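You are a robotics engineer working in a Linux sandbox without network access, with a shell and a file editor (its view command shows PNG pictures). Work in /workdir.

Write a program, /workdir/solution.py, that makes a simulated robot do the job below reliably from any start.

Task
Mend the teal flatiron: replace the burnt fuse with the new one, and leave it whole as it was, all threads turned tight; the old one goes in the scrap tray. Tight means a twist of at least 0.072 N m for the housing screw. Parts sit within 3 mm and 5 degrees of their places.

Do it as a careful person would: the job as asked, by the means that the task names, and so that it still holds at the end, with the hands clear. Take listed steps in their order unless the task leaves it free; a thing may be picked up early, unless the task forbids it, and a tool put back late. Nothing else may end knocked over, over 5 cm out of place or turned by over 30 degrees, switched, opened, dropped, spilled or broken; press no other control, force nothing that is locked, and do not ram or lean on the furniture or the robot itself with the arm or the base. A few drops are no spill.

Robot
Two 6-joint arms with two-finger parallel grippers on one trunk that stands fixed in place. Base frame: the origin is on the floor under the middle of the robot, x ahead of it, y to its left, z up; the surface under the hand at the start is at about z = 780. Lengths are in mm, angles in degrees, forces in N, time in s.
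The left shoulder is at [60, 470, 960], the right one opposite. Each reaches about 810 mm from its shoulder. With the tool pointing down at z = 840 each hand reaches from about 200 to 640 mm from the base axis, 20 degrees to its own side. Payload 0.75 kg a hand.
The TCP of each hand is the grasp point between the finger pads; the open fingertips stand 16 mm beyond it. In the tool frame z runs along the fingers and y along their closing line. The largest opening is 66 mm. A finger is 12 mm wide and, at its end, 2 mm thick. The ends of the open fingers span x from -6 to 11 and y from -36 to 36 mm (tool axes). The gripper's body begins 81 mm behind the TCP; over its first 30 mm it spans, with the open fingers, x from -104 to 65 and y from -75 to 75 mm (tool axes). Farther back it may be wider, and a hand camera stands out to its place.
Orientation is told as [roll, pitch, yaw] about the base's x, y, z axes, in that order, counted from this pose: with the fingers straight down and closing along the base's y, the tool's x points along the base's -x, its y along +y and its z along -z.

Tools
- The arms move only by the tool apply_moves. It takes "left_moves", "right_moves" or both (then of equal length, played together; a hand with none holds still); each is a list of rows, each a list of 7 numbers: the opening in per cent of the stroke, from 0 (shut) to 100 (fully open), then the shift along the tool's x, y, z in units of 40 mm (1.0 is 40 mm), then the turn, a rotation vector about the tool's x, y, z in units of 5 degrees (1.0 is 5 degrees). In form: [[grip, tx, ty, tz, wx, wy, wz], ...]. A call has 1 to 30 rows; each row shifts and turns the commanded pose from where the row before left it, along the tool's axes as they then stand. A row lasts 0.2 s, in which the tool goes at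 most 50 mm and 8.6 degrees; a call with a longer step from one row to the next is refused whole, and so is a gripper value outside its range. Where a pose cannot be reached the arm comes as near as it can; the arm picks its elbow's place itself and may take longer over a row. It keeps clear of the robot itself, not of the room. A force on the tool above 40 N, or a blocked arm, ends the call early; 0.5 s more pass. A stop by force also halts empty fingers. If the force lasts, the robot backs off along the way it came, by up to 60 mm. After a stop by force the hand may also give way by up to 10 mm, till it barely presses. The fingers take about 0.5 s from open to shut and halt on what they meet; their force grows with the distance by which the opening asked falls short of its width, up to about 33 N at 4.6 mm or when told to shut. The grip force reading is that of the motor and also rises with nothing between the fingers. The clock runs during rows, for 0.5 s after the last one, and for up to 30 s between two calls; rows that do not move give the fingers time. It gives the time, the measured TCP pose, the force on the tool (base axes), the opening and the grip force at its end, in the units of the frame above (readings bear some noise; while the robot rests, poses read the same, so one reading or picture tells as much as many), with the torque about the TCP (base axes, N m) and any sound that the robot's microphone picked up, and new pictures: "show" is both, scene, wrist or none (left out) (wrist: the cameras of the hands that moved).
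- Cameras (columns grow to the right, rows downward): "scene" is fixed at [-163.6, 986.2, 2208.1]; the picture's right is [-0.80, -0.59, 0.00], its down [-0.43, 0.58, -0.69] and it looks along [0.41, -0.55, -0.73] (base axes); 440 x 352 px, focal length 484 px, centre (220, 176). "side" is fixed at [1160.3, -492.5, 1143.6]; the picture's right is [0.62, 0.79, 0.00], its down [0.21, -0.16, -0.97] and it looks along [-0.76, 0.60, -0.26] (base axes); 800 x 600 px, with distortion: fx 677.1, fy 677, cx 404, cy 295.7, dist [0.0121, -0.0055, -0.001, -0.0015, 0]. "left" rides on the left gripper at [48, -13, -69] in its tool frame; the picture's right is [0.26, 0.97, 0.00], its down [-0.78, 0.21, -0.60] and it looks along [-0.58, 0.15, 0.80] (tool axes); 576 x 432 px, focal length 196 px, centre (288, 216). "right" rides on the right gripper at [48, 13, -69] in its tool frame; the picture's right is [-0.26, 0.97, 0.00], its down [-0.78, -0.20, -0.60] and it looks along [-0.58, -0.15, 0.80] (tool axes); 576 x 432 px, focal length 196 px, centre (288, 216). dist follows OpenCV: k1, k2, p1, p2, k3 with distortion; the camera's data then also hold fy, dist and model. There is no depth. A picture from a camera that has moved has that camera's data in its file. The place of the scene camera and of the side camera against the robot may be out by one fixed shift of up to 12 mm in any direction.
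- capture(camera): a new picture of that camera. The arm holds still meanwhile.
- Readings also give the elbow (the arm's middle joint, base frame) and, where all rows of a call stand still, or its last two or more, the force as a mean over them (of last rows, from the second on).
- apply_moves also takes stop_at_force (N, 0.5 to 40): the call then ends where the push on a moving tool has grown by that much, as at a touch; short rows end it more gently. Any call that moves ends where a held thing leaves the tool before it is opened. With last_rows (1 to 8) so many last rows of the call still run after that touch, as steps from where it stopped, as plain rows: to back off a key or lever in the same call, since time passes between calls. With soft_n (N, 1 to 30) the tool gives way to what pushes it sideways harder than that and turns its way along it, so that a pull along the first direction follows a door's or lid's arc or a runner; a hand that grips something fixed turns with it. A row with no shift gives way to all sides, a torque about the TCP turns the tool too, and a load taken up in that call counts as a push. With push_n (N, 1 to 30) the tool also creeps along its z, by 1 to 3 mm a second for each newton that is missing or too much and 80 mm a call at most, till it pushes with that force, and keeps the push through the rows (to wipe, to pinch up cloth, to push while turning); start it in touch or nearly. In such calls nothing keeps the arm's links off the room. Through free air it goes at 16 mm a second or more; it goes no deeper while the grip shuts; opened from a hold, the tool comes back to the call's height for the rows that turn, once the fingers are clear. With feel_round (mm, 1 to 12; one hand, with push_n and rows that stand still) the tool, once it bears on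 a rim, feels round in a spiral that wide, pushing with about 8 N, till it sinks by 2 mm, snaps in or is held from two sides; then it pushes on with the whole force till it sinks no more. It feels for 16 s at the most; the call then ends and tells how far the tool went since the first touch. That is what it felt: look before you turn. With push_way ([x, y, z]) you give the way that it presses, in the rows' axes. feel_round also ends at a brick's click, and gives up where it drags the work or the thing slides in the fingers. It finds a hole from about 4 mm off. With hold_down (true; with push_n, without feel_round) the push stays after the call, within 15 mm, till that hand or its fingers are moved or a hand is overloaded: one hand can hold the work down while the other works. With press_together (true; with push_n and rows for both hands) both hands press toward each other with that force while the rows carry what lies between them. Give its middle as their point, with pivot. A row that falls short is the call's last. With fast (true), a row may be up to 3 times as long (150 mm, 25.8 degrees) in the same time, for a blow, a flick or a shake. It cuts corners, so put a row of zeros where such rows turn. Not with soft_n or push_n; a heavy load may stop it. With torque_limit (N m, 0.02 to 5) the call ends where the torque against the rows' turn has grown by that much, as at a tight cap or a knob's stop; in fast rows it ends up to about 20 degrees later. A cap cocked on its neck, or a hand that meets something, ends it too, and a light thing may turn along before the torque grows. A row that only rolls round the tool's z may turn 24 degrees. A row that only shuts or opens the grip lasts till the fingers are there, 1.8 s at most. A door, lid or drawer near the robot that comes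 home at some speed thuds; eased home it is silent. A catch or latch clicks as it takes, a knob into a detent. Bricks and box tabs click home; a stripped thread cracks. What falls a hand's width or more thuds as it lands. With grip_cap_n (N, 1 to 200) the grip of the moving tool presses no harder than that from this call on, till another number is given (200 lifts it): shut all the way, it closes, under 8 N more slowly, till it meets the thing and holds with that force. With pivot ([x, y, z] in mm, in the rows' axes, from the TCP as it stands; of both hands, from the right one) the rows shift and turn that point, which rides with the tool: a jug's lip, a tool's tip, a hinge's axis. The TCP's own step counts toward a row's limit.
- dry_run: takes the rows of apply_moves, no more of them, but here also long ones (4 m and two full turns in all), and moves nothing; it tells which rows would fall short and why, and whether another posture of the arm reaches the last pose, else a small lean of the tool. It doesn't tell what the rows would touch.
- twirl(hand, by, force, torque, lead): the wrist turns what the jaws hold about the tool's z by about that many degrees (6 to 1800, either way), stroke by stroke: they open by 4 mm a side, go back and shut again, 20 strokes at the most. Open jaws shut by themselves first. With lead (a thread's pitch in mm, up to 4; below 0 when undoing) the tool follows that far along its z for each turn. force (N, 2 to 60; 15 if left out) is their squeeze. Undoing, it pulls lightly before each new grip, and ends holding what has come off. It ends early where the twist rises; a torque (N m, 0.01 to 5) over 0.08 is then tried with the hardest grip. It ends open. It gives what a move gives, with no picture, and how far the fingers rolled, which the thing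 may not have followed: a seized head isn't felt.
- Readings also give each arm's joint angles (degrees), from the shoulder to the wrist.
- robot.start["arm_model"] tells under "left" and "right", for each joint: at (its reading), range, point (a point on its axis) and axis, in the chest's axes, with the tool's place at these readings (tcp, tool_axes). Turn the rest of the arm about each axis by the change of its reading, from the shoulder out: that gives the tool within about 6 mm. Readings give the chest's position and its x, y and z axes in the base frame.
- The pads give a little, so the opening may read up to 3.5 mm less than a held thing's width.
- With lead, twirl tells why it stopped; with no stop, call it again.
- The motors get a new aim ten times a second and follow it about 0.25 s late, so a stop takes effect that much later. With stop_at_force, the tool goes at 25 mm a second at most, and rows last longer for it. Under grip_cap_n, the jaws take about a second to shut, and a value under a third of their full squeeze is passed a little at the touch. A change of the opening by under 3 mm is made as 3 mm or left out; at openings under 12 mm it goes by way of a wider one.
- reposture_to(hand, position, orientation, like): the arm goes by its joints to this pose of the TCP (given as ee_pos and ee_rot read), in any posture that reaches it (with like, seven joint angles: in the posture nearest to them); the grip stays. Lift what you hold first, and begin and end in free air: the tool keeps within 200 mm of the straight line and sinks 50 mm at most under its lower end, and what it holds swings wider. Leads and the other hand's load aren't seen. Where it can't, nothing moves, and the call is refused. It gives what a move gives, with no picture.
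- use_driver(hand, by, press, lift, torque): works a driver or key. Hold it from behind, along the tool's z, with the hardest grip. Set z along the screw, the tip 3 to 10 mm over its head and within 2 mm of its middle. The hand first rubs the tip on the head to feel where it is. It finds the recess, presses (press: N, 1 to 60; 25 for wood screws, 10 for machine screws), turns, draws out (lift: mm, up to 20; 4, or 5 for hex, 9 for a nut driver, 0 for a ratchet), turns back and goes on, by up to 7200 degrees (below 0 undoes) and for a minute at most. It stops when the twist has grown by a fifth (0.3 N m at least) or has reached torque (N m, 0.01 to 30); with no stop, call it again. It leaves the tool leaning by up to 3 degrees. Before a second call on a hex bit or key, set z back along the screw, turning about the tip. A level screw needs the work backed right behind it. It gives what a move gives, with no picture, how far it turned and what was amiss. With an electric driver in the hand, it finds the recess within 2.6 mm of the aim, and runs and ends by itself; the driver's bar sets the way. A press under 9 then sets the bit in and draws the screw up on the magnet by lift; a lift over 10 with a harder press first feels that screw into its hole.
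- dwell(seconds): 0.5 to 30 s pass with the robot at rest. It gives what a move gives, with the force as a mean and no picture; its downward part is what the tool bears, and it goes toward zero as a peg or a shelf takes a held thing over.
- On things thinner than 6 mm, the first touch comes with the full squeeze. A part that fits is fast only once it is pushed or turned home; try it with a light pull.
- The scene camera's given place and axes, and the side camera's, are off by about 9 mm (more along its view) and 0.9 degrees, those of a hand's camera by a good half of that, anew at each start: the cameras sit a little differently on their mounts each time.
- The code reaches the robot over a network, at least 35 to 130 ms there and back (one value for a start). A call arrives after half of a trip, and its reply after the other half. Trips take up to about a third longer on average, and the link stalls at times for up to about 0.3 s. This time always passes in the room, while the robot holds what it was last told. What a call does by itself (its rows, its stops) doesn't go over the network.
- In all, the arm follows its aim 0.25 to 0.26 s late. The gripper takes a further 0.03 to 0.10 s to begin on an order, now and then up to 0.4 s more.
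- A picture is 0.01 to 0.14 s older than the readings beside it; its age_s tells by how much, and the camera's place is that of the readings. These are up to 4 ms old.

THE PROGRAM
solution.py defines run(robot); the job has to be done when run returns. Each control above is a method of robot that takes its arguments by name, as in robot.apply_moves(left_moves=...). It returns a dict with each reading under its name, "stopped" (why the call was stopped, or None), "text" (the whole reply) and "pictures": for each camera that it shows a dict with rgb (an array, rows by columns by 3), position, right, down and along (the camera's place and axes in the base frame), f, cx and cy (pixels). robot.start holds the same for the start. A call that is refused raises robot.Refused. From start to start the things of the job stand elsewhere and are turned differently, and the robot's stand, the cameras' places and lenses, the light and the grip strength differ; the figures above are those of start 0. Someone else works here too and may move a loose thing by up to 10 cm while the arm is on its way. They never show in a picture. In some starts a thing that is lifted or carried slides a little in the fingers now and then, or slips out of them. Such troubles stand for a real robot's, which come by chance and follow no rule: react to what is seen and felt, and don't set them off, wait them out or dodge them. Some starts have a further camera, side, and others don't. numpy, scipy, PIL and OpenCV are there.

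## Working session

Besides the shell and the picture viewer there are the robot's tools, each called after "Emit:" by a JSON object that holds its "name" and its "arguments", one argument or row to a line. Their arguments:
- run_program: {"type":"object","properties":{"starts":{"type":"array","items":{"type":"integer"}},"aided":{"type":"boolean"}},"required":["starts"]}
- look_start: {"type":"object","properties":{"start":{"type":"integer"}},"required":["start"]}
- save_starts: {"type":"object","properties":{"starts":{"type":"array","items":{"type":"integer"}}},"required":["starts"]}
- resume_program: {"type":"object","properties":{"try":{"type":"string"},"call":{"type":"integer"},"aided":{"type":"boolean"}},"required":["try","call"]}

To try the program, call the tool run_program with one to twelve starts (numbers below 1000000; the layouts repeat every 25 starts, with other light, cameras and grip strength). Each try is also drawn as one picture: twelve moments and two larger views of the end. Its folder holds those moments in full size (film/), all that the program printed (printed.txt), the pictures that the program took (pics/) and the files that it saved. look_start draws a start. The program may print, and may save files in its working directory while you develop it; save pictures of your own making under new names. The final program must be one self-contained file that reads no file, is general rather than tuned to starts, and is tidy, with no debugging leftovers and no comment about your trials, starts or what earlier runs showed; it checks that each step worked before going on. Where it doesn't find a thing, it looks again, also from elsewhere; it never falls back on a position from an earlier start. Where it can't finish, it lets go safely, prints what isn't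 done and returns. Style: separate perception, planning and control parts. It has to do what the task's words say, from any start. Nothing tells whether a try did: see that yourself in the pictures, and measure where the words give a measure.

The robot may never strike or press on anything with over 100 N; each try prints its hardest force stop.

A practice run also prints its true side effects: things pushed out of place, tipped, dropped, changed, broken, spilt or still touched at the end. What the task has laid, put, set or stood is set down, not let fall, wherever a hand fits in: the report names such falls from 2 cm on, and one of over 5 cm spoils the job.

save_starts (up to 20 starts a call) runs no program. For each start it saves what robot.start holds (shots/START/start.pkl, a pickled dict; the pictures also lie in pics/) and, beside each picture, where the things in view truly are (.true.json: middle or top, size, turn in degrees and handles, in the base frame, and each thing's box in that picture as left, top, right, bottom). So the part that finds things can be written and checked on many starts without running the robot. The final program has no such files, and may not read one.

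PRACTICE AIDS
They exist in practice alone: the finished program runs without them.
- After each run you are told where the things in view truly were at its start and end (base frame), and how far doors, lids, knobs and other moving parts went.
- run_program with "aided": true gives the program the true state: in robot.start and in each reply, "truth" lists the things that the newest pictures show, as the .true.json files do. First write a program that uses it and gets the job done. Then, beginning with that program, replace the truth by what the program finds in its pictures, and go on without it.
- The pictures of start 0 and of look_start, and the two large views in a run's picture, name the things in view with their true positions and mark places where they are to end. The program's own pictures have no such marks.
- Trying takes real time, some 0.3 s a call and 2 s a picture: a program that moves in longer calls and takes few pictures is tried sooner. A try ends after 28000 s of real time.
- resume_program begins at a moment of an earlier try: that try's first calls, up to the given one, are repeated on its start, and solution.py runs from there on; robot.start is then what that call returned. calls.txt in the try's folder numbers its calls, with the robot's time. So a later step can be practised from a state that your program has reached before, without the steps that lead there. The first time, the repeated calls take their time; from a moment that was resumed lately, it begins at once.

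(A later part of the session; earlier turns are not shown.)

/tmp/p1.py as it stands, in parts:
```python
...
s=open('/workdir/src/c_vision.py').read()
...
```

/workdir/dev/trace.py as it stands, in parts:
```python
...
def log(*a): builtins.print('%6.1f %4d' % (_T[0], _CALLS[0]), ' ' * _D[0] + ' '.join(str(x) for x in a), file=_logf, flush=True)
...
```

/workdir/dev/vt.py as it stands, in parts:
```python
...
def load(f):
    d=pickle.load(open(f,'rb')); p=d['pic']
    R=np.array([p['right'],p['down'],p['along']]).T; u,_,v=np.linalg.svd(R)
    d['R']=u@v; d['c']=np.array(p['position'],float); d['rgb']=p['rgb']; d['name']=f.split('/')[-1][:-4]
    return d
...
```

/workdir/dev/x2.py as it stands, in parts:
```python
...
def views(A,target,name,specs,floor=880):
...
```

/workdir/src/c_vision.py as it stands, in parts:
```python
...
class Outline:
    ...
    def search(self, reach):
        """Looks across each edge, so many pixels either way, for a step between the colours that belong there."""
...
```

```bash
cd /workdir; f=runs/064_start217/log.txt; grep -n '\*\*\|==' $f | cut -c1-150; grep -n "WATCH\|hanging_screws\|screws_enter" $f | tail -12 | cut -c1-170; n=$(grep -n "== turn the rear screw tight" $f | head -1 | cut -d: -f1); sed -n "$n,+75p" $f | cut -c1-170
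```

```text
4:   0.0    0 == find the iron, the new fuse and the scrap tray wall 0
108: 174.8   72 == take the heel rest off wall 285
150: 253.5  119 == free the needle wall 416
173: 310.1  159 == undo the nose screw wall 520
249: 543.3  248  ** Mishap the fingers do not get the nose screw
250: 543.3  248 == undo the nose screw wall 897
293: 638.8  313 == undo the rear screw wall 1021
477:1089.0  522 == take the housing off wall 1762
520:1161.8  572 == take the tank off wall 1851
552:1217.7  608 == take the skirt off wall 1906
584:1268.7  638 == put the burnt fuse in the scrap tray wall 1955
620:1332.1  680 == fit the new fuse wall 2011
661:1390.2  726 == put the skirt on wall 2082
843:1780.5 1074 == put the tank on wall 2512
882:1851.6 1128 == put the housing on wall 2572
955:2008.4 1218 == turn the nose screw tight wall 2808
1087:2331.7 1360 == turn the rear screw tight wall 3315
1217:2646.5 1503  ** Mishap the fingers do not get the rear screw
1218:2646.5 1503 == turn the rear screw tight wall 3802
1266:2725.9 1553  ** Mishap the fingers do not get the rear screw
1267:2725.9 1553 == turn the rear screw tight wall 3914
1372:2930.9 1668  ** Mishap the fingers do not get the rear screw
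1373:2930.9 1668 == turn the rear screw tight wall 4184
1420:3007.9 1721  ** Mishap the fingers do not get the rear screw
1421:3007.9 1721 == turn the rear screw tight wall 4286
1575:3298.9 1924  ** Mishap the fingers do not get the rear screw
1576:3298.9 1924 == turn the rear screw tight wall 4646
1666:3470.2 2035  ** Mishap the fingers do not get the rear screw
1667:3470.2 2035 == turn the rear screw tight wall 4859
1732:3579.5 2109  ** Mishap the fingers do not get the rear screw
1733:3579.5 2109 == turn the rear screw tight wall 4995
1781:3647.0 2162  ** Mishap the fingers do not get the rear screw
1782:3647.0 2162 ** Stuck the fingers do not get the rear screw
1784:3653.6 2164 == end wall 5070
820:1734.7 1030  >screws_enter []
821:1734.7 1030  <screws_enter True 
833:1765.9 1060  >screws_enter []
834:1765.9 1060  <screws_enter True 
872:1839.2 1116  >screws_enter []
873:1839.2 1116  <screws_enter True 
927:1940.2 1175   <screw_beside WATCH x 81 h 10.4 err [ 0.1 -0.6  1.8] upset 0.2 true h [10.0] screw [(861, 1)] 
933:1948.2 1178   <screw_beside WATCH x -108 h 6.8 err [-0.  -0.3  0.1] upset 6.2 true h [12.0] screw [(862, 1)] 
934:1948.2 1178  <hanging_screws ([81.3], array([ 0.1, -0.6,  1.8])) (cpu 5.4)
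939:1971.3 1199  >screws_enter [81.30]
944:1979.0 1202   <screw_beside WATCH x 81 h 0.2 err [ 0.2 -0.7 -3.7] upset 0.1 true h [1.0] screw [(855, 0)] 
945:1979.0 1202  <screws_enter True 
2331.7 1360 == turn the rear screw tight wall 3315
2331.7 1360 >stand_over rear
2331.7 1360  <turning_stance stance(right rear lean 28 to 170 sw 18.799999999999997) 
2337.5 1362   <travel left [ 308.6  492.5 1080.5] e[-1.4 -1.   0.5 -0.  -0.1 -0.1] F[ 0.8  0.2 -0.2] tz -0.010 gap 13.8 
2344.2 1364   <travel right [457.3  20.1 909.1] e[ 1.1 -0.8 -0.3 -0.3 -0.3  0.1] F[-1.6 -1.4  0. ] tz 0.006 gap 29.9 
2344.2 1365   VIEW 128 right screw [456, 29, 855] y-72.0 t0| screw [456, 218, 850] y-4.0 t0| needle [456, 191, 843] y4.0 t0| soleplate [456, 123, 822] y90.0 t0
2344.2 1365   sight iron q0.93 n174 d [ 2.1 -0.9  0.3  0.   0.2 -0.1] sd [0.2 0.2 0.3 0.2 0.2 0.2]
2344.2 1365  <locate iron [459.2 125.4 853.6] [459.1 133.2 786.9] y89.9 t0.2 
2347.7 1368  <grip [30.00,1] [458.2  20.1 875.8]  F[0.4 0.7 1.5] tz -0.028 gap 29.9 
2347.7 1369  VIEW 129 right 
2347.7 1369  sight iron q0.79 n124 d [-0.3 -0.1  0.1  0.1  0.2  0. ] sd [0.2 0.3 0.4 0.2 0.2 0.3]
2347.7 1369  head [-1.  -0.1] in tool [-5.1 -0.2 20.7]
2347.7 1369  head [-0.7 -0.1] in tool [-5.1 -0.2 20.7]
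2347.7 1369 >turn_screw stance(right rear lean 28 to 170 sw 18.799999999999997) -0.30
2351.3 1372   <settle [457.8  19.2 873.6] e[ 0.6 -0.5  1.5  0.2 -0.3 -0. ] F[ 5.3  5.1 -0.9] tz -0.016 gap 15.9 
2354.5 1375   <sink [0.28,True] [457.2  20.4 864.4] e[-0.   0.7  0.3  0.2  0.2  0. ] F[-2.5 -3.6  3.3] tz -0.016 gap 15.9 
2354.5 1375  <ready [457.2  20.4 864.4] e[-0.   0.7  0.3  0.2  0.2  0. ] F[-2.5 -3.6  3.3] tz -0.016 gap 15.9 
2363.0 1377  <strokes [3,37.60,13.50,5.50] [457.6  19.8 864.9]  F[-0.2 -1.3 -0.3] tz -0.037 gap 8.1 
2369.8 1378  <strokes [3,37.60,13.50,5.50] [458.6  20.4 867. ]  F[1.1 0.6 1.5] tz -0.050 gap 7.8 
2376.4 1379  <strokes [3,37.60,13.50,5.50] [457.   19.7 865.4]  F[-2.5 -3.4 -0.4] tz -0.026 gap 8.1 
2383.5 1380  <strokes [3,37.60,13.50,5.50] [457.7  19.5 865.3]  F[ 0.3 -0.1  0.3] tz -0.033 gap 7.8 
2390.9 1381  <strokes [3,37.60,13.50,5.50] [458.1  19.1 865.6]  F[1.7 1.3 1.9] tz -0.112 gap 7.8 
2391.7 1382  <grip [13.50,1] [458.6  19.2 864.1]  F[3.3 2.1 3.8] tz -0.018 gap 13.8 
2391.7 1383  VIEW 130 right screw [457, 28, 854] y-160.0 t0| screw [456, 217, 850] y-4.0 t0| needle [456, 190, 843] y4.0 t0| soleplate [456, 122, 822] y90.0 t0
2391.7 1383  sight iron q0.66 n84 d [ 0.9 -0.4  0.1 -0.1 -0.   0.5] sd [0.3 0.3 0.3 0.1 0.2 0.3]
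2391.7 1383  head [-0.4 -1.3] in tool [ 0.4  0.2 11. ]
2392.8 1384  resync right lead was [ 0.1 -1.4 -0.9 -0.   0.6  0.4] moved [ 0.   0.3  1.8 -0.   0.1  0.1] 
2400.4 1385  <strokes [3,37.60,13.50,5.50] [458.4  19.8 863.9]  F[3.9 3.9 4.7] tz -0.081 gap 7.8 
2401.4 1386  <grip [13.50,1] [457.6  19.3 864.6]  F[-0.1  0.4  0.8] tz 0.017 gap 13.8 
2401.4 1387  VIEW 131 right screw [457, 28, 854] y111.0 t0| needle [456, 190, 843] y5.0 t0| soleplate [457, 122, 822] y90.0 t0
2401.4 1387  sight iron q0.67 n85 d [0.2 0.6 0.5 0.1 0.1 0.1] sd [0.2 0.3 0.3 0.2 0.2 0.3]
2401.4 1387  head [-1.  -0.4] in tool [-0.1  1.6 11.3]
2403.6 1389   <settle [457.5  17.1 869.2] e[-0.4 -0.5  0.9 -0.1 -0.  -0. ] F[ 0.5  0.5 -2.5] tz 0.024 gap 13.8 
2406.7 1392   <sink [-0.30,True] [458.4  18.  864. ] e[ 0.4  0.4 -0.3 -0.1  0.2 -0.1] F[-5.1 -4.2  3.1] tz -0.030 gap 13.8 
2406.7 1392  <ready [458.4  18.  864. ] e[ 0.4  0.4 -0.3 -0.1  0.2 -0.1] F[-5.1 -4.2  3.1] tz -0.030 gap 13.8 
2415.6 1394  <strokes [3,37.60,13.50,5.50] [458.1  18.3 864.3]  F[3.  2.1 1.2] tz -0.044 gap 8.1 
2424.0 1395  <strokes [3,37.60,13.50,5.50] [458.5  18.3 865. ]  F[ 1.2  2.  -0.4] tz -0.030 gap 7.8 
2431.4 1396  <strokes [3,37.60,13.50,5.50] [458.6  17.8 865.4]  F[-1.6 -1.8 -0.4] tz -0.045 gap 8.1 
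2438.2 1397   TEXT stopped in row 21 (right hand): the held thing left the tool; the commanded pose is now the measured one
2438.2 1397   !! [] stopped in row 21 (right hand): the held thing left the tool; the commanded pose is now the measured one F [0.1 1.8 1.3]
2438.2 1397  <strokes [3,37.60,13.50,5.50] [456.2  21.3 867.8]  F[0.1 1.8 1.3] tz -0.031 gap 6.2 
2439.2 1398  <grip [13.50,1] [456.7  21.1 867.7]  F[0.1 0.2 0.5] tz -0.007 gap 13.1 
2439.2 1399  VIEW 132 right screw [457, 27, 853] y-179.0 t0| screw [455, 216, 850] y-3.0 t0| needle [455, 189, 843] y6.0 t0| soleplate [456, 120, 822] y91.0 t0
2439.2 1399  sight iron q0.89 n93 d [ 1.  -0.5 -0.2 -0.1  0.2 -0.1] sd [0.2 0.2 0.2 0.1 0.2 0.2]
2439.2 1399  head [-1.  -0.7] in tool [-5.2  1.1 13.6]
2443.4 1402   <settle [458.2  16.2 869. ] e[ 0.5  0.1  0.9  0.3 -0.2 -0.2] F[ 5.4  5.6 -0.2] tz 0.027 gap 13.1 
2446.5 1405   <sink [0.14,True] [459.1  16.9 864.2] e[ 1.4  0.7  0.1  0.5 -0.3 -0.3] F[-1.3 -2.1  3.6] tz -0.015 gap 13.1 
2446.5 1405  <ready [459.1  16.9 864.2] e[ 1.4  0.7  0.1  0.5 -0.3 -0.3] F[-1.3 -2.1  3.6] tz -0.015 gap 13.1 
2455.4 1407  <strokes [3,37.60,13.50,5.50] [458.4  17.3 864.4]  F[-0.9  0.1  0.1] tz -0.024 gap 8.1 
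2463.0 1408  <strokes [3,37.60,13.50,5.50] [458.9  18.4 866.1]  F[ 0.5  1.  -1.1] tz -0.020 gap 7.8 
2464.0 1409  <grip [13.50,1] [458.4  17.5 865.7]  F[-1.8 -1.3 -0.8] tz -0.007 gap 13.8 
2464.0 1410  VIEW 133 right screw [457, 27, 853] y-6.0 t0
2464.0 1410  sight iron q0.66 n90 d [ 0.7  0.9  0.1 -0.1  0.1  0.4] sd [0.3 0.3 0.3 0.1 0.2 0.3]
2464.0 1410  head [-0.7 -1.3] in tool [-0.4  0.8 13.7]
2466.2 1412   <settle [458.1  15.9 868.5] e[-0.2  0.3  0.2  0.1 -0.1 -0.1] F[-0.5  1.1 -3.4] tz -0.054 gap 13.8 
2468.2 1414   <sink [-0.43,True] [460.1  16.6 863.8] e[ 1.8  1.  -0.4  0.2 -0.4 -0.1] F[2.7 1.  9. ] tz -0.030 gap 13.8 
2471.0 1417   <settle [458.7  15.4 866.6] e[ 0.4 -0.2 -1.7 -0.3  0.   0.1] F[-4.4 -4.2 -0.2] tz -0.007 gap 13.8 
2473.1 1419   <sink [-0.12,True] [458.4  16.1 864.2] e[ 0.1  0.5 -0.1 -0.2  0.6  0.2] F[-3.5 -2.8  5.3] tz -0.039 gap 13.6 
2473.1 1419  <ready [458.4  16.1 864.2] e[ 0.1  0.5 -0.1 -0.2  0.6  0.2] F[-3.5 -2.8  5.3] tz -0.039 gap 13.6 
2481.5 1421  <strokes [3,37.60,13.50,5.50] [457.9  16.5 864.4]  F[0.2 0.  0.1] tz -0.058 gap 8.1 
2488.3 1422  <strokes [3,37.60,13.50,5.50] [458.5  16.1 867. ]  F[-2.6 -4.   2.1] tz -0.010 gap 7.6 
2496.3 1423  <strokes [3,37.60,13.50,5.50] [458.4  16.1 866.5]  F[-2.3 -2.1  2.4] tz -0.010 gap 7.6 
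2504.5 1424  <strokes [3,37.60,13.50,5.50] [457.7  18.3 869.2]  F[0.2 0.8 1.2] tz 0.044 gap 5.8 
2505.6 1425  <grip [13.50,1] [458.4  17.5 869.5]  F[0.4 0.9 1.1] tz -0.013 gap 13.8 
2505.6 1426  VIEW 134 right screw [457, 27, 852] y54.0 t0| needle [456, 189, 843] y6.0 t0| soleplate [456, 121, 822] y91.0 t0
2505.6 1426  sight iron q0.67 n94 d [0.9 1.3 0.2 0.1 0.1 0.1] sd [0.3 0.3 0.3 0.1 0.2 0.3]
2505.6 1426  head [-1.  -0.7] in tool [-2.1  2.  17.7]
2507.8 1428   <settle [458.3  16.1 870.5] e[-0.1  0.2  1.  -0.   0.1  0.1] F[ 5.1  5.2 -0.6] tz -0.012 gap 13.8 
2508.8 1429   <sink [0.39,True] [457.9  15.9 864.4] e[-0.5  0.   0.4  0.2  0.  -0.1] F[ 0.6 -0.5  4.8] tz -0.019 gap 13.6 
2508.8 1429  <ready [457.9  15.9 864.4] e[-0.5  0.   0.4  0.2  0.  -0.1] F[ 0.6 -0.5  4.8] tz -0.019 gap 13.6 
2517.6 1431  <strokes [3,37.60,13.50,5.50] [457.6  16.  865. ]  F[2.  0.1 5.1] tz -0.075 gap 7.8 
2525.5 1432   !! [] stopped in row 24 (right hand): the held thing left the tool; the commanded pose is now the measured one F [-0.8 -0.8 -0.4]
2525.5 1432  <strokes [3,37.60,13.50,5.50] [459.3  14.9 868.7]  F[-0.8 -0.8 -0.4] tz -0.011 gap 6.4 
2526.6 1433  <grip [13.50,1] [459.5  14.9 868.6]  F[-0.3  0.2 -0. ] tz 0.020 gap 13.3 
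2526.6 1434  VIEW 135 right screw [457, 27, 852] y-130.0 t0
2526.6 1434  sight iron q0.65 n97 d [ 1.1  0.7  0.2 -0.  -0.  -0.1] sd [0.3 0.4 0.3 0.2 0.2 0.3]
```

```bash
cd /workdir; f=runs/064_start217/log.txt; sed -n "1163,1266p" $f | grep -v "sight iron\|<settle\|<sink\|<grip\|<travel\|<locate" | cut -c1-140 | sed 's/\[3,37.60,13.50,5.50\]//; s/stopped in row/row/' | cut -c7-; cat dev/turns.py
```

```text
 1434  head [-0.7 -0.7] in tool [-0.4 -0.5 18. ]
 1442  <ready [459.5  16.5 864.1] e[ 0.9  0.7 -0.2  0.  -0.1 -0.2] F[-1.1 -2.4  3.4] tz -0.014 gap 13.6 
 1444  <strokes  [458.2  16.9 865.7]  F[-2.4 -2.5  1. ] tz -0.044 gap 7.6 
 1445  <strokes  [458.1  17.3 866. ]  F[-0.9 -0.2  0.3] tz -0.021 gap 7.6 
 1447  VIEW 136 right screw [457, 28, 851] y40.0 t0| screw [456, 217, 850] y-3.0 t0| needle [457, 190, 843] y6.0 t0| soleplate [457, 1
 1447  head [-0.7 -1.3] in tool [-0.7 -0.2 15.3]
 1456  <ready [459.4  16.6 864. ] e[ 1.   0.7 -0.4  0.2 -0.2 -0. ] F[2.9 2.1 6.1] tz -0.061 gap 13.6 
 1458  <strokes  [457.7  16.8 864.1]  F[-2.5 -1.7  2.8] tz 0.019 gap 7.6 
 1459  <strokes  [458.6  18.5 867.3]  F[1.2 1.4 1.1] tz -0.014 gap 4.6 
 1461  VIEW 137 right screw [457, 29, 851] y-113.0 t0| screw [457, 218, 850] y-3.0 t0| soleplate [457, 122, 822] y90.0 t0
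 1461  head [-0.7 -1.3] in tool [-0.8  0.1 16.9]
 1463  <ready [458.4  16.3 864.2] e[-0.  -0.3  0.2 -0.1 -0.2 -0.1] F[-4.  -5.5  4.3] tz 0.033 gap 13.6 
 1465  <strokes  [457.5  16.2 864.9]  F[ 0.3 -0.2  5.7] tz -0.019 gap 6.9 
 1466  <strokes  [458.4  16.2 866.3]  F[1.8 1.7 1.3] tz -0.042 gap 6.0 
 1468  VIEW 138 right screw [457, 30, 851] y121.0 t0| screw [456, 219, 850] y-3.0 t0| needle [457, 191, 843] y7.0 t0| soleplate [457, 
 1468  head [-0.7 -0.1] in tool [ 1.8 -0.3 17.2]
 1476  <ready [459.3  17.5 864.2] e[ 0.9 -0.2  0.1 -0.5  0.2 -0.1] F[-3.2 -3.5  4.4] tz -0.007 gap 14.0 
 1478   !! [] row 7 (right hand): the held thing left the tool; the commanded pose is now the measured one F [-0.7 -1.6 -0.
 1478  <strokes  [460.3  18.6 866.9]  F[-0.7 -1.6 -0.2] tz 0.043 gap 6.2 
 1480  VIEW 139 right needle [456, 192, 843] y7.0 t0| soleplate [457, 124, 822] y90.0 t0
 1480  head [-0.4 -0.4] in tool [-0.4 -1.9 17.3]
 1484  <ready [459.6  18.8 863.8] e[ 0.9 -0.  -0.2  0.  -0.2 -0.1] F[-5.1 -5.6  4. ] tz 0.001 gap 13.1 
 1486   !! [] row 24 (right hand): the held thing left the tool; the commanded pose is now the measured one F [ 0.  -0.3  1
 1486  <strokes  [459.6  18.4 867.4]  F[ 0.  -0.3  1.3] tz -0.026 gap 5.8 
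 1488  VIEW 140 right screw [458, 31, 851] y44.0 t0| screw [455, 220, 850] y-3.0 t0| needle [456, 193, 843] y7.0 t0| soleplate [457, 1
 1488  head [-0.4 -0.7] in tool [ 0.1 -0.4 17.7]
 1497  <ready [459.8  19.5 864.1] e[ 0.6  0.6 -0.   0.5 -0.2  0.1] F[ 1.  -0.5  4.6] tz -0.022 gap 14.0 
 1498  resync right lead was [ 0.   1.2  0.1 -0.1  0.3  0.2] moved [ 0.1 -0.1  0.1 -0.   0.  -0. ] 
 1499  <strokes  [458.2  22.2 866.6]  F[1.6 2.5 1.8] tz 0.051 gap 4.8 
 1501  VIEW 141 right screw [458, 32, 850] y-22.0 t0| screw [455, 221, 850] y-3.0 t0| needle [456, 194, 843] y7.0 t0
 1501  head [-0.4 -0.1] in tool [-1.2  1.9 15.7]
 1503  <back_off [458.3  19.8 893.4]  F[ 0.4  0.6 -1.8] tz 0.047 gap 13.8 
 1503  ** Mishap the fingers do not get the rear screw
 1503 == turn the rear screw tight wall 3802
 1503 >stand_over rear
 1503  <turning_stance stance(right rear lean 30 to 160 sw 18.0) 
 1506   VIEW 142 right 
 1510  VIEW 143 right 
 1510  head [-0.4 -0.7] in tool [-6.7 -0.3 27.3]
 1510 >turn_screw stance(right rear lean 30 to 160 sw 18.0) -0.30
 1518  <ready [457.8  20.7 864.2] e[-0.   0.7  0.3 -0.2  0.4  0.3] F[-4.2 -4.1  3.8] tz -0.025 gap 15.6 
 1520  <strokes [3,36.00,13.50,5.50] [457.4  20.5 864.6]  F[-0.2 -0.1  0.2] tz -0.062 gap 7.6 
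 1521  <strokes [3,36.00,13.50,5.50] [458.3  21.7 867.3]  F[-0.1  0.7  0.2] tz 0.019 gap 5.3 
 1523  VIEW 144 right screw [458, 32, 850] y-89.0 t0
 1523  head [-0.1 -0.4] in tool [-1.6  1.6 16.7]
 1527  <ready [458.2  18.5 863.8] e[-0.1 -1.2 -0.1 -0.3  0.  -0.1] F[-4.7 -4.7  3.8] tz -0.020 gap 13.1 
 1529   !! [] row 23 (right hand): the held thing left the tool; the commanded pose is now the measured one F [-0.1 -0.2  0
 1529  <strokes [3,36.00,13.50,5.50] [457.1  18.9 867. ]  F[-0.1 -0.2  0.7] tz -0.025 gap 6.0 
 1531  VIEW 145 right 
 1531  head [-0.7 -0.7] in tool [ 0.7 -0.3 18.5]
 1539  <ready [456.5  19.4 864. ] e[-1.2 -0.4  0.1 -0.1  0.4  0.1] F[0.9 0.2 4.8] tz -0.027 gap 14.0 
 1541  <strokes [3,36.00,13.50,5.50] [457.   19.7 867.3]  F[3.6 2.2 0.7] tz -0.057 gap 5.5 
 1543  VIEW 146 right screw [458, 32, 850] y-90.0 t0
 1543  head [-0.4 -0.4] in tool [ 0.1  0.7 17.8]
 1547  <ready [458.7  20.2 863.8] e[ 0.9  0.5 -0.4  0.4 -0.1 -0.1] F[-1.5 -0.5  4.4] tz -0.058 gap 13.6 
 1549  <strokes [3,36.00,13.50,5.50] [457.6  23.6 866.3]  F[3.  5.1 1.7] tz -0.039 gap 6.0 
 1551  VIEW 147 right screw [458, 31, 850] y-90.0 t0| screw [455, 220, 850] y-3.0 t0| needle [456, 193, 843] y7.0 t0
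 1551  head [-0.4  0.2] in tool [-3.7  1.4 14.8]
 1553  <back_off [460.1  20.1 891.8]  F[ 0.   0.6 -2.7] tz 0.020 gap 13.8 
 1553  ** Mishap the fingers do not get the rear screw
"""true screw angle over a run: turns.py run"""
import sys,pickle,glob,re,numpy as np
for run in sys.argv[1:]:
    d='/workdir/runs/'+run; D=pickle.load(open(d+'/views.pkl','rb'))[1]; L=open(d+'/log.txt').read().splitlines()
    fing={}; acc={'rear':0,'nose':0}; end=None
    for l in L:
        m=re.search(r'>stand_over (\w+)',l)
        if m: end=m.group(1)
        m=re.search(r'<strokes \[(\d+),([-\d.]+),',l)
        if m: acc[end]-=int(m.group(1))*float(m.group(2))
        m=re.search(r'VIEW (\d+)',l)
        if m: fing[int(m.group(1))]=dict(acc)
    for end,sgn in(('rear',-1),('nose',1)):
        tot=0; last=0; lf=0; out=[]
        for k,v in enumerate(D):
            sp=[t for t in v['truth'] if t['name']=='black skirt' or t['name']=='grey soleplate']
            if sp: ref=sp[0]
            for t in v['truth']:
                if t['name']=='housing screw' and (t['centre'][1]-ref['centre'][1])*sgn>0 and k in fing:
                    a=t['yaw']-ref['yaw']; e=(fing[k][end]-lf)*.8; step=e+(a-last-e+180)%360-180
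                    if abs(step)>3 or e: out.append('%d:%.0f/%.0f z%d'%(k,tot+step,fing[k][end],t['centre'][2]))
                    tot+=step; last=a; lf=fing[k][end]
        print(run,end,' '.join(out))
```

```bash
cd /workdir; f=runs/064_start217/log.txt; sed -n "1267,1782p" $f | grep "strokes\|\*\*\|resists\|stands_out\|turn_screw\|screw \[45[0-9], [0-9][0-9],\|turning_st" | sed 's/stopped in row/row/; s/| screw \[45., 2.*//; s/| needle.*//; s/F\[.*gap/gap/; s/stance(right rear//' | cut -c8-110 | head -130;  python3 dev/turns.py 064_start217 | cut -c1-2500
```

```text
1553  <turning_stance  lean 30 to 160 sw 18.0) 
1560 >turn_screw  lean 30 to 160 sw 18.0) -0.30
1569  <strokes [3,36.00,13.50,5.50] [457.8  21.1 865.1]  gap 7.6 
1570  <strokes [3,36.00,13.50,5.50] [457.4  20.9 865. ]  gap 7.6 
1571  <strokes [3,36.00,13.50,5.50] [457.   22.4 866.9]  gap 5.1 
1573  VIEW 150 right screw [458, 32, 850] y-91.0 t0
1580  <strokes [3,36.00,13.50,5.50] [457.  20. 864.]  gap 7.6 
1581  <strokes [3,36.00,13.50,5.50] [457.4  21.4 867.1]  gap 4.6 
1588  <strokes [3,36.00,13.50,5.50] [457.5  20.5 864.7]  gap 7.4 
1589  <strokes [3,36.00,13.50,5.50] [457.   19.7 864.4]  gap 6.9 
1590  <strokes [3,36.00,13.50,5.50] [456.7  21.4 866.3]  gap 5.1 
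1592  VIEW 152 right screw [458, 32, 850] y-92.0 t0
1598  <strokes [3,36.00,13.50,5.50] [457.2  20.6 867.4]  gap 4.6 
1609  <strokes [3,36.00,13.50,5.50] [457.3  20.6 864.6]  gap 7.6 
1610  <strokes [3,36.00,13.50,5.50] [455.   23.  866.6]  gap 6.2 
1612  VIEW 154 right screw [458, 32, 850] y-93.0 t0
1623  <strokes [3,36.00,13.50,5.50] [455.8  23.  865.9]  gap 4.6 
1635  <strokes [3,36.00,13.50,5.50] [457.2  20.4 864.5]  gap 7.4 
1636  <strokes [3,36.00,13.50,5.50] [457.7  21.3 867.1]  gap 6.2 
1648  <strokes [3,36.00,13.50,5.50] [457.7  21.8 867. ]  gap 5.1 
1656  <strokes [3,36.00,13.50,5.50] [456.1  21.8 866.9]  gap 6.0 
1658  VIEW 158 right screw [458, 32, 850] y-94.0 t0
1664  <strokes [3,36.00,13.50,5.50] [457.1  21.2 866.6]  gap 6.0 
1668  ** Mishap the fingers do not get the rear screw
1668  <turning_stance  lean 30 to 160 sw 18.0) 
1675 >turn_screw  lean 30 to 160 sw 18.0) -0.30
1684  <strokes [3,36.00,13.50,5.50] [457.5  20.6 867.5]  gap 6.2 
1697  <strokes [3,36.00,13.50,5.50] [456.   22.9 866.3]  gap 5.5 
1699  VIEW 163 right screw [458, 31, 850] y-94.0 t0
1706  <strokes [3,36.00,13.50,5.50] [457.6  19.2 866.8]  gap 6.0 
1708  VIEW 164 right screw [458, 32, 850] y-94.0 t0
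1717  <strokes [3,36.00,13.50,5.50] [457.2  19.1 864.7]  gap 6.2 
1719  VIEW 165 right screw [457, 32, 850] y-94.0 t0
1721  ** Mishap the fingers do not get the rear screw
1721  <turning_stance  lean 30 to 160 sw 18.0) 
1728 >turn_screw  lean 30 to 160 sw 18.0) -0.30
1738  <strokes [3,36.00,13.50,5.50] [458.3  21.9 867. ]  gap 5.1 
1740  VIEW 168 right screw [458, 32, 850] y-94.0 t0
1754  <strokes [3,36.00,13.50,5.50] [457.5  19.9 867.2]  gap 6.2 
1756  VIEW 169 right screw [458, 32, 850] y-95.0 t0
1767  <strokes [3,36.00,13.50,5.50] [456.8  19.2 864. ]  gap 6.9 
1768  <strokes [3,36.00,13.50,5.50] [455.8  20.5 866.8]  gap 6.2 
1776  <strokes [3,36.00,13.50,5.50] [457.   19.2 867.4]  gap 5.1 
1782  <strokes [3,36.00,13.50,5.50] [456.8  19.3 864.1]  gap 6.9 
1783  <strokes [3,36.00,13.50,5.50] [456.8  20.2 866.9]  gap 4.8 
1785  VIEW 172 right screw [458, 32, 850] y-96.0 t0
1791  <strokes [3,36.00,13.50,5.50] [456.   18.2 863.4]  gap 7.1 
1803 <stands_out (4.5,) False turned -0.40 
1822 <resists (1,) False turned -0.40 
1822 >turn_screw  lean 30 to 160 sw 18.0) -1.00
1838  <strokes [3,36.00,13.50,5.50] [456.2  23.6 866. ]  gap 5.5 
1840  VIEW 174 right screw [458, 31, 850] y-96.0 t0
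1849  <strokes [3,36.00,13.50,5.50] [457.7  19.7 867.3]  gap 5.3 
1851  VIEW 175 right screw [458, 32, 850] y-96.0 t0
1858  <strokes [3,36.00,13.50,5.50] [458.9  19.6 867.7]  gap 5.5 
1872  <strokes [3,36.00,13.50,5.50] [457.6  20.9 864.6]  gap 7.6 
1876  <strokes [3,36.00,13.50,5.50] [456.9  19.1 864.4]  gap 6.4 
1878  VIEW 178 right screw [458, 32, 850] y-97.0 t0
1887  <strokes [3,36.00,13.50,5.50] [456.6  19.3 863.7]  gap 7.1 
1888  <strokes [3,36.00,13.50,5.50] [455.7  21.5 866.5]  gap 6.2 
1900  <strokes [3,36.00,13.50,5.50] [457.2  19.2 864.4]  gap 6.2 
1912  <strokes [3,36.00,13.50,5.50] [456.4  21.4 867.1]  gap 5.3 
1920  <strokes [3,36.00,13.50,5.50] [459.   20.7 865.7]  gap 5.8 
1922  VIEW 182 right screw [455, 32, 850] y-98.0 t0
1924  ** Mishap the fingers do not get the rear screw
1924  <turning_stance  lean 28 to 170 sw 18.799999999999997) 
1931 >turn_screw  lean 28 to 170 sw 18.799999999999997) -0.30
1938  <strokes [3,37.60,13.50,5.50] [456.6  19.  864.3]  gap 6.9 
1939  <strokes [3,37.60,13.50,5.50] [457.7  19.7 867.2]  gap 6.0 
1941  VIEW 185 right screw [456, 32, 850] y-98.0 t0
1951  <strokes [3,37.60,13.50,5.50] [459.6  19.4 866.9]  gap 6.0 
1953  VIEW 186 right screw [458, 32, 850] y-97.0 t0
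1963  <strokes [3,37.60,13.50,5.50] [459.   19.7 865.3]  gap 6.9 
1977 <stands_out (4.5,) False turned -0.45 
1995 <resists (1,) False turned -0.45 
1995 >turn_screw  lean 28 to 170 sw 18.799999999999997) -1.05
1998  <strokes [3,37.60,13.50,5.50] [460.4  18.2 867.2]  gap 4.6 
2005  <strokes [3,37.60,13.50,5.50] [459.   20.2 864.8]  gap 7.1 
2006  <strokes [3,37.60,13.50,5.50] [458.3  23.  867. ]  gap 6.0 
2008  VIEW 189 right screw [458, 32, 850] y-98.0 t0| soleplate [457, 125, 822] y91.0 t0
2017  <strokes [3,37.60,13.50,5.50] [460.   20.5 865.3]  gap 6.2 
2019  VIEW 190 right screw [454, 31, 850] y-99.0 t0
2025  <strokes [3,37.60,13.50,5.50] [453.7  18.4 864.9]  gap 6.4 
2027  VIEW 191 right screw [453, 31, 850] y-88.0 t0
2031  <strokes [3,37.60,13.50,5.50] [456.9  18.6 867. ]  gap 6.0 
2033  VIEW 192 right screw [457, 32, 850] y-87.0 t0
2035  ** Mishap the fingers do not get the rear screw
2035  <turning_stance  lean 28 to 170 sw 18.799999999999997) 
2042 >turn_screw  lean 28 to 170 sw 18.799999999999997) -0.30
2050  <strokes [3,37.60,13.50,5.50] [459.9  19.8 864.7]  gap 5.3 
2052  VIEW 195 right screw [455, 32, 850] y-88.0 t0
2058  <strokes [3,37.60,13.50,5.50] [453.7  21.6 867. ]  gap 4.8 
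2060  VIEW 196 right screw [457, 31, 850] y-42.0 t0
2071  <strokes [3,37.60,13.50,5.50] [457.3  17.5 863.8]  gap 6.9 
2072  <strokes [3,37.60,13.50,5.50] [458.3  19.1 867.1]  gap 6.0 
2074  VIEW 197 right screw [458, 32, 850] y-87.0 t0
2082  <strokes [3,37.60,13.50,5.50] [460.3  19.  866.4]  gap 4.6 
2084  VIEW 198 right screw [456, 32, 850] y-44.0 t0
2094  <strokes [3,37.60,13.50,5.50] [457.9  20.8 867.2]  gap 5.1 
2096  VIEW 199 right screw [458, 32, 850] y-85.0 t0
2105  <strokes [3,37.60,13.50,5.50] [458.8  20.7 867.1]  gap 6.0 
2107  VIEW 200 right screw [458, 32, 850] y-87.0 t0
2109  ** Mishap the fingers do not get the rear screw
2109  <turning_stance  lean 30 to 160 sw 18.0) 
2116 >turn_screw  lean 30 to 160 sw 18.0) -0.30
2128  <strokes [3,36.00,13.50,5.50] [457.2  20.1 867.3]  gap 4.8 
2136  <strokes [3,36.00,13.50,5.50] [457.5  18.3 867.3]  gap 6.0 
2148  <strokes [3,36.00,13.50,5.50] [458.2  21.5 867.4]  gap 6.0 
2150  VIEW 205 right screw [458, 32, 850] y-88.0 t0
2158  <strokes [3,36.00,13.50,5.50] [457.6  20.9 866.8]  gap 6.0 
2162  ** Mishap the fingers do not get the rear screw
2162 ** Stuck the fingers do not get the rear screw
064_start217 rear 45:42/72 z850 46:87/144 z851 47:222/262 z851 48:279/379 z851 49:367/614 z851 50:461/732 z851 51:544/850 z852 52:708/967 z852 53:969/1320 z852 54:1060/1438 z853 55:1152/1555 z853 56:1535/2026 z854 57:2013/2614 z855 58:2508/3202 z855 59:3004/3790 z855 60:3207/4025 z855 61:3411/4260 z855 62:3436/4260 z855 130:2990/3696 z854 131:2901/3583 z854 132:2610/3132 z853 133:2423/2906 z853 134:2123/2455 z852 135:1939/2230 z852 136:1750/2004 z851 137:1597/1778 z851 138:1471/1553 z851 139:1470/1440 z851 140:1393/1327 z851 141:1327/1214 z850 144:1260/998 z850 145:1260/890 z850 146:1259/782 z850 147:1259/674 z850 150:898/350 z850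 151:898/134 z850 152:537/-190 z850 153:537/-298 z850 154:536/-514 z850 155:536/-622 z850 156:536/-838 z850 157:536/-946 z850 158:535/-1054 z850 159:535/-1162 z850 162:535/-1270 z850 163:535/-1378 z850 164:535/-1486 z850 165:535/-1594 z850 168:535/-1702 z850 169:534/-1810 z850 170:534/-2026 z850 171:534/-2134 z850 172:533/-2350 z850 173:533/-2458 z850 174:533/-2566 z850 175:533/-2674 z850 176:533/-2782 z850 177:533/-2890 z850 178:532/-2998 z850 179:532/-3214 z850 180:532/-3322 z850 181:532/-3430 z850 182:532/-3538 z850 185:172/-3763 z850 186:172/-3876 z850 187:172/-3989 z850 188:172/-4102 z850 189:171/-4327 z850 190:172/-4440 z850 191:183/-4553 z850 192:182/-4666 z850 195:182/-4778 z850 196:228/-4891 z850 197:182/-5117 z850 198:226/-5230 z850 199:184/-5342 z850 200:182/-5455 z850 203:182/-5563 z850 204:182/-5671 z850 205:181/-5779 z850 206:181/-5887 z850
064_start217 nose 33:53/72 z850 34:109/144 z851 35:802/819 z852 36:1393/1494 z853 37:1998/2169 z855 38:2570/2709 z855 41:2565/2709 z855 42:2821/3114 z855 43:2816/3114 z855 66:2807/3114 z867 66:2910/3114 z865 67:2807/3114 z823 67:2910/3114 z822 68:2807/3114 z823 68:2910/3114 z822 69:2807/3114 z823 69:2910/3114 z822 70:2807/3114 z823 70:2910/3114 z822 71:2807/3114 z823 71:2910/3114 z822 72:2807/3114 z823 72:2910/3114 z822 73:2807/3114 z823 73:2910/3114 z822 74:2807/3114 z823 74:2910/3114 z822 75:2807/3114 z823 75:2910/3114 z822 76:3077/3114 z823 76:3180/3114 z822 77:3077/3114 z823 77:3180/3114 z822 89:3270/3114 z822 108:3180/3114 z904 113:3169/3114 z855 117:2572/2439 z854 118:1973/1764 z852 119:1357/1089 z851 120:1089/684 z851 121:643/279 z850 122:629/207 z850 123:628/135 z850 124:628/63 z850 125:627/-9 z850 126:626/-81 z850 127:625/-153 z850
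```

```bash
cd /workdir; cat > dev/tight.py <<'E'
"""true screw yaw (relative to the iron) at the steps of do_up"""
import sys,pickle,re,glob,numpy as np
for d in sorted(sum([glob.glob('/workdir/runs/'+a) for a in sys.argv[1:]],[])):
    D=pickle.load(open(d+'/views.pkl','rb'))[1]; L=open(d+'/log.txt').read().splitlines()
    end=None; out={}; ref=None; miss=0
    for l in L:
        m=re.search(r'== turn the (\w+) screw',l)
        if m: end=m.group(1); out.setdefault(end,[]).append('|'); 
        elif '== ' in l: end=None
        m=re.search(r'VIEW (\d+)',l)
        if m:
            v=D[int(m.group(1))]
            sp=[t for t in v['truth'] if t['name'] in('black skirt','grey soleplate','teal housing')]
            if sp: ref=sp[0]
            if end:
                for t in v['truth']:
                    if t['name']=='housing screw' and (t['centre'][1]-ref['centre'][1])*(1 if end=='nose' else -1)>0:
                        a=t['yaw']-ref['yaw']; o=out[end]
                        if not any(isinstance(x,tuple) for x in o) : e0=a
                        if t['centre'][2]<=850.5 or not any(isinstance(x,tuple) for x in o): o.append((round((e0-a+180)%360-180),round(t['centre'][2])))
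        if not end: continue
        m=re.search(r'<resists \((.*)\) (\w+) turned (\S+)',l)
        if m: out[end].append('R%s(%s)'%(m.group(2)[0],m.group(3)))
        m=re.search(r'<strokes \[3,([-\d.]+),13.50,([\d.]+).*gap ([\d.]+)',l)
        if m: out[end].append(('h' if m.group(2)=='0.00' else 'l') if 6.5<float(m.group(3))<10 else ('H' if m.group(2)=='0.00' else 'L'))
        m=re.search(r'turning_stance.*lean (\d+)',l)
        if m: out[end].append('<%s>'%m.group(1))
    for e,o in out.items(): print(d[-3:],e,''.join(x if isinstance(x,str) else (' %d '%x[0] if x[1]<851 else ' z%d '%x[1]) for x in o)[:420])
E
python3 dev/tight.py '064_start*'
```

```text
200 nose |<16> z855 llllllllllllllllllL -59 lll 5 RF(-0.54)lL 8 l 9 RT(-1.18)h 23 h 23 h 23 h 24 h 24 h 25 RT(-2.20)
200 rear |<16> z855 lllllllllllllllllllL 11 l 11 l 11 RT(-0.54)h 17 h 18 h 19 h 20 h 20 h 21 RT(-1.56)
201 nose |<16> z855 llllllllllllLllllL -14 lllL 8 ll 10 RF(-0.54)l 12 l 13 RT(-1.18)h 18 h 20 h 20 h 20 h 21 h 21 RT(-2.20)
201 rear |<16> z855 llllllllllllllllll -4 lll 10 RT(-0.54)h 17 h 19 h 19 h 20 h 20 h 20 RT(-1.56)
203 nose |<16> z855 llllllllllllllLlllL -71 lllL 2 l 10 RT(-0.54)h 19 h 26 h 28 h 29 h 30 h 31 RT(-1.56)
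203 rear |<18> z855 lllllllLlllllllLlL -39 llllL 22 l 26 L 29 l 29 RT(-0.40)h 31 h 32 h 35 h 36 h 40 h 40 h 43 RF(-1.57)h 43 h 43 h 44 h 44 h 45 h 46 h 45 RF(-2.73)h 46 h 46 h 46 h 47 h 46 h 47 h 48 RT(-3.90)
204 nose |<16> z855 lllllllllllllllllLLlL -45 llll 4 RF(-0.54)l 9 l 9 RF(-1.18)L 12 l 12 l 12 RT(-1.82)h 22 h 23 h 23 h 24 h 24 h 24 RT(-2.84)
204 rear |<16> z855 llllllllllllllLlllll 2 lL 3 l 12 RT(-0.54)h 18 h 19 h 19 h 19 h 19 h 20 RT(-1.56)
205 nose |<16> z855 llllllllllllllllllL 20 lll 23 RF(-0.54)l 33 L 32 l 33 RT(-1.18)h 37 h 38 H 31 h 36 h 38 h 38 h 38 RF(-2.20)h 38 h 39 h 39 H 39 H 28 h 36 h 37 h 38 RF(-3.22)h 38 H 38 h 38 H 38 h 38 h 39 h 39 h 40 RF(-4.24)
205 rear |<16> z855 llllllllllllllllLlllL 4 ll 4 RF(-0.54)lL 8 l 8 RT(-1.18)h 19 h 20 h 20 h 20 h 21 h 21 RT(-2.20)
210 nose |<16> z855 llllllllllllllllLlllL -4 ll 0 RF(-0.54)l 7 L 6 l 7 RF(-1.18)lL 8 l 8 RF(-1.82)l 9 l 10 h 13 h 14 h 15 h 16 h 17 h 17 RF(-3.48)h 18 h 18 h 19 h 19 h 22 h 22 RF(-4.50)h 23 H 23 H 24 h 24 h 25 h 25 h 26 h 26 RT(-5.52)
210 rear |<16> z856  98 |<16> 98  98  98  98  98  98  98  98  98  98  98  98  98 
212 nose |<16> z855 llllllllllllllllll -50 lll 0 RF(-0.54)ll 4 RF(-1.18)ll 5 RT(-1.82)h 14 h 16 h 17 h 16 h 17 h 18 RT(-2.84)
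212 rear |<22> z855 llllllllllllllLlLlLlL -69 llL 3 l 3 llL 8 lL 8 L 8 l 8 RT(-0.56)h 8 h 11 h 12 h 13 h 14 h 14 h 15 RF(-1.66)h 16 h 17 h 17 h 17 h 17 h 17 h 18 RF(-2.77)h 18 h 18 h 18 h 18 h 18 h 18 h 18 RF(-3.88)
217 nose |<16> z855 lllllllllllllllllllll 6 RT(-0.54)h 20 h 21 h 21 h 22 h 23 h 24 RT(-1.56)
217 rear |<28> z855 lllllllllLlllllLlLlllLlLLLL -49 |<30> -49  -49 lL 18 L 18 L 19 L 19 |<30> 19  19 llL 20 lL 20 llL 21 L 21 lL 22 L 22 lL 22 L 22 L 23 L 23 |<30> 23  23 L 23 L 23 L 23 L 23 |<30> 23  23 L 23 L 24 lL 24 L 24 lL 25 l 25 RF(-0.40)L 25 L 25 L 25 l 25 L 26 lL 26 L 26 L 26 L 26 |<28> 26  26 lL 26 L 26 l 26 RF(-0.45)L 26 lL 27 L 26 L 15 L 16 |<28> 16  16 L 16 L -30 lL 16 L -28 L 14 L 16 |<30> 16  16 L 16 L 16 L 17 
222 nose |<16> z855 llllllllllllllLlllL -9 llll 3 RF(-0.54)ll 14 RT(-1.18)h 25 h 25 h 26 h 28 h 29 h 30 RF(-2.20)h 30 h 31 h 31 h 32 h 32 h 33 RT(-3.22)
222 rear |<44> z855 lllllllllllllllllllllllLlllLlllLllllLllllLllllLlLLllLLllLllLL -44 lL 0 L 0 L 1 lL 3 L 1 L 0 L 0 |<44> 0  0 L 6 L 6 L 6 L 8 |<44> 8  8 L 8 L 10 L 10 L
223 nose |<16> z855 llllllllllllllllLlll 2 L 3 ll 6 RF(-0.54)lL 6 l 8 RT(-1.18)h 14 h 15 h 15 h 16 h 18 h 19 RT(-2.20)
223 rear |<16> z855 llllllllllllllllLlllL -1 ll 2 RT(-0.54)h 7 h 12 h 14 h 14 h 15 h 15 RF(-1.56)h 16 h 16 h 16 h 16 h 17 h 17 RT(-2.58)
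```

```bash
cd /workdir; f=runs/064_start202/log.txt; n=$(grep -n "== take the skirt off" $f | head -1 | cut -d: -f1); sed -n "$n,\$p" $f | grep "==\|\*\*\|carry\|parking\|<locate\|>set_down\|>pick\|>bring" | cut -c1-200 | head -40; echo; f=runs/064_start208/log.txt; n=$(grep -n "== take the skirt off" $f | head -1 | cut -d: -f1); sed -n "$n,\$p" $f | grep "==\|\*\*\|carry\|parking\|<locate\|>set_down\|>pick\|>bring\|!!" | cut -c1-220 | head -40
```

```text
1195.8  634 == take the skirt off wall 1905
1195.8  634 <parking move(grip(left lean 0 w 27.3 hd 180) -> [508.7 146.9 783.2] y-89.5 t0.0) 
1203.3  637 <parking move(grip(left lean 0 w 27.3 hd 180) -> [508.7 146.9 783.2] y-89.5 t0.0) 
1203.3  637  >pick skirt grip(left lean 0 w 27.3 hd 180)
1213.4  641    <locate iron [353.  -15.4 818.5] [352.8  -7.8 789.3] y91.2 t0.2 
1234.1  659 >set_down [508.7 146.9 783.2] y-89.5 t0.0
1263.5  678  <locate skirt [509.9 144.6 805.7] [509.8 145.3 780.6] y-90.2 t0.3 
1263.5  678 == put the burnt fuse in the scrap tray wall 1981
1279.9  684 >bring burnt fuse [[ 374.1 -245.1  780.4] y93.1 t0.0,[ 339.3 -256.4  780.4] y123.1 t0.0,[ 314.8 -283.7  780.4] y153.1 t0.0,[ 307.2 -319.6  780.4] y-176.9 t0.0..] [[ 0.  0. 50.]]
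1279.9  684  <carry [move(grip(right lean 0 w 35.0 hd -0) -> [ 374.1 -245.1  780.4] y93.1 t0.0),True] 
1279.9  684   >pick burnt fuse grip(right lean 0 w 35.0 hd -0)
1288.4  687     <locate iron [353.7 -21.6 818.9] [353.4  -6.9 789.8] y91.0 t0.2 (cpu 1.6)
1301.7  699 >set_down [ 374.1 -245.1  780.4] y93.1 t0.0
1320.9  714  <locate burnt fuse [ 379.3 -314.7  799.1] [ 375.4 -244.   780.7] y93.2 t0.0 
1320.9  714 == fit the new fuse wall 2033
1320.9  714 >bring new fuse [[353.4  -7.1 789.6] y91.0 t0.2,[ 355.8 -148.7  789.2] y-89.0 t0.2] [[ 0.  -0.1 30. ]]
1320.9  714  <carry [move(grip(right lean 0 w 35.0 hd 180) -> [353.4  -7.1 789.6] y91.0 t0.2),True] 
1320.9  714   >pick new fuse grip(right lean 0 w 35.0 hd 180)
1330.8  718     <locate new fuse [450.5 -30.7 795.3] [ 438.2 -100.4  776.9] y-99.9 t0.0 
1393.9  774 <locate iron [353.3 -22.  818.5] [352.9  -7.5 789.3] y91.1 t0.2 
1393.9  774 == put the skirt on wall 2113
1393.9  774 >bring skirt [[352.9  -7.5 789.3] y91.1 t0.2] [[ 0.1  0.2 62. ]]
1393.9  774  <carry [None,False] (cpu 2.0)
1393.9  774  ** Mishap no grip takes the skirt to its place
1393.9  774 == put the skirt on wall 2116
1393.9  774 >bring skirt [[352.9  -7.5 789.3] y91.1 t0.2] [[ 0.1  0.2 62. ]]
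1393.9  774  <carry [None,False] (cpu 2.1)
1393.9  774  ** Mishap no grip takes the skirt to its place
1393.9  774 == put the skirt on wall 2119
1393.9  774 >bring skirt [[352.9  -7.5 789.3] y91.1 t0.2] [[ 0.1  0.2 62. ]]
1393.9  774  <carry [None,False] (cpu 2.4)
1393.9  774  ** Mishap no grip takes the skirt to its place
1393.9  774 == put the skirt on wall 2122
1393.9  774 >bring skirt [[352.9  -7.5 789.3] y91.1 t0.2] [[ 0.1  0.2 62. ]]
1393.9  774  <carry [None,False] (cpu 2.4)
1393.9  774  ** Mishap no grip takes the skirt to its place
1393.9  774 == put the skirt on wall 2127
1393.9  774 >bring skirt [[352.9  -7.5 789.3] y91.1 t0.2] [[ 0.1  0.2 62. ]]
1393.9  774  <carry [None,False] (cpu 2.4)
1393.9  774  ** Mishap no grip takes the skirt to its place

1894.6  871 == take the skirt off wall 2970
1894.6  871 <parking move(grip(left lean 32 w 27.3 hd -0) -> [646.6 319.5 779.2] y90.6 t0.0) 
1905.2  875 <parking move(grip(left lean 32 w 27.3 hd -0) -> [646.6 319.5 779.2] y90.6 t0.0) 
1905.2  875  >pick skirt grip(left lean 32 w 27.3 hd -0)
1910.9  878    <locate iron [499.9 134.1 813.7] [499.6 142.  784.6] y91.3 t0.4 
1926.5  890 >set_down [646.6 319.5 779.2] y90.6 t0.0
1944.3  903  <locate skirt [642.4 318.7 801.9] [642.4 318.  776.8] y91.0 t0.3 
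1944.3  903 == put the burnt fuse in the scrap tray wall 3022
1960.9  909 >bring burnt fuse [[ 487.1 -122.1  776.5] y157.4 t0.0,[ 482.3 -158.5  776.5] y-172.6 t0.0,[ 496.3 -192.3  776.5] y-142.6 t0.0,[ 525.3 -214.7  776.5] y-112.6 t0.0..] [[ 0.  0. 50.]]
1960.9  909  <carry [move(grip(left lean 38 w 35.0 hd -0) -> [478.8  -6.1 772.5] y150.6 t0.0),False] (cpu 11.0)
1960.9  909   >pick burnt fuse grip(left lean 38 w 35.0 hd -0)
1984.3  914     <locate iron [498.8 127.3 814.1] [498.5 142.  785. ] y90.8 t0.2 
1994.9  923     !! ['heard: pop']  F [ 0.5  0.  -2.8]
1996.3  924  >set_down [478.8  -6.1 772.5] y150.6 t0.0
2017.4  940   <locate burnt fuse [542.  -41.9 791.3] [480.4  -7.1 772.9] y150.5 t0.0 
2017.4  940  <carry [move(grip(right lean 20 w 11.5 hd 90) -> [ 487.1 -122.1  776.5] y157.4 t0.0),True] 
2017.4  940   >pick burnt fuse grip(right lean 20 w 11.5 hd 90)
2032.8  945      ** Mishap the burnt fuse is not where it had been
2050.3  953 == put the burnt fuse in the scrap tray wall 3128
2072.7  958 >bring burnt fuse [[ 487.3 -122.1  776.5] y157.1 t0.0,[ 482.2 -158.4  776.5] y-172.9 t0.0,[ 496.  -192.4  776.5] y-142.9 t0.0,[ 524.9 -214.9  776.5] y-112.9 t0.0..] [[ 0.  0. 50.]]
2072.7  958  <carry [None,False] (cpu 18.5)
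2072.7  958  ** Mishap no grip takes the burnt fuse to its place
2072.7  958 == put the burnt fuse in the scrap tray wall 3163
2093.9  961 >bring burnt fuse [[ 487.3 -121.9  776.5] y156.8 t0.0,[ 482.1 -158.2  776.5] y-173.2 t0.0,[ 495.7 -192.2  776.5] y-143.2 t0.0,[ 524.5 -214.8  776.5] y-113.2 t0.0..] [[ 0.  0. 50.]]
2093.9  961  <carry [None,False] (cpu 18.1)
2093.9  961  ** Mishap no grip takes the burnt fuse to its place
2093.9  961 == put the burnt fuse in the scrap tray wall 3196
2114.8  964 >bring burnt fuse [[ 487.5 -122.1  776.5] y157.0 t0.0,[ 482.4 -158.4  776.5] y-173.0 t0.0,[ 496.1 -192.3  776.5] y-143.0 t0.0,[ 525.  -214.9  776.5] y-113.0 t0.0..] [[ 0.  0. 50.]]
2114.8  964  <carry [None,False] (cpu 19.1)
2114.8  964  ** Mishap no grip takes the burnt fuse to its place
2114.8  964 == put the burnt fuse in the scrap tray wall 3229
2136.6  967 >bring burnt fuse [[ 487.4 -121.9  776.5] y156.9 t0.0,[ 482.2 -158.2  776.5] y-173.1 t0.0,[ 495.9 -192.2  776.5] y-143.1 t0.0,[ 524.7 -214.8  776.5] y-113.1 t0.0..] [[ 0.  0. 50.]]
2136.6  967  <carry [None,False] (cpu 18.1)
2136.6  967  ** Mishap no grip takes the burnt fuse to its place
2136.6  967 == put the burnt fuse in the scrap tray wall 3262
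2157.5  970 >bring burnt fuse [[ 487.6 -122.   776.5] y157.1 t0.0,[ 482.5 -158.3  776.5] y-172.9 t0.0,[ 496.3 -192.3  776.5] y-142.9 t0.0,[ 525.2 -214.8  776.5] y-112.9 t0.0..] [[ 0.  0. 50.]]
2157.5  970  <carry [None,False] (cpu 17.6)
2157.5  970  ** Mishap no grip takes the burnt fuse to its place
2157.5  970 == put the burnt fuse in the scrap tray wall 3293
2177.9  973 >bring burnt fuse [[ 487.  -122.2  776.5] y157.3 t0.0,[ 482.  -158.5  776.5] y-172.7 t0.0,[ 496.  -192.4  776.5] y-142.7 t0.0,[ 524.9 -214.8  776.5] y-112.7 t0.0..] [[ 0.  0. 50.]]
```

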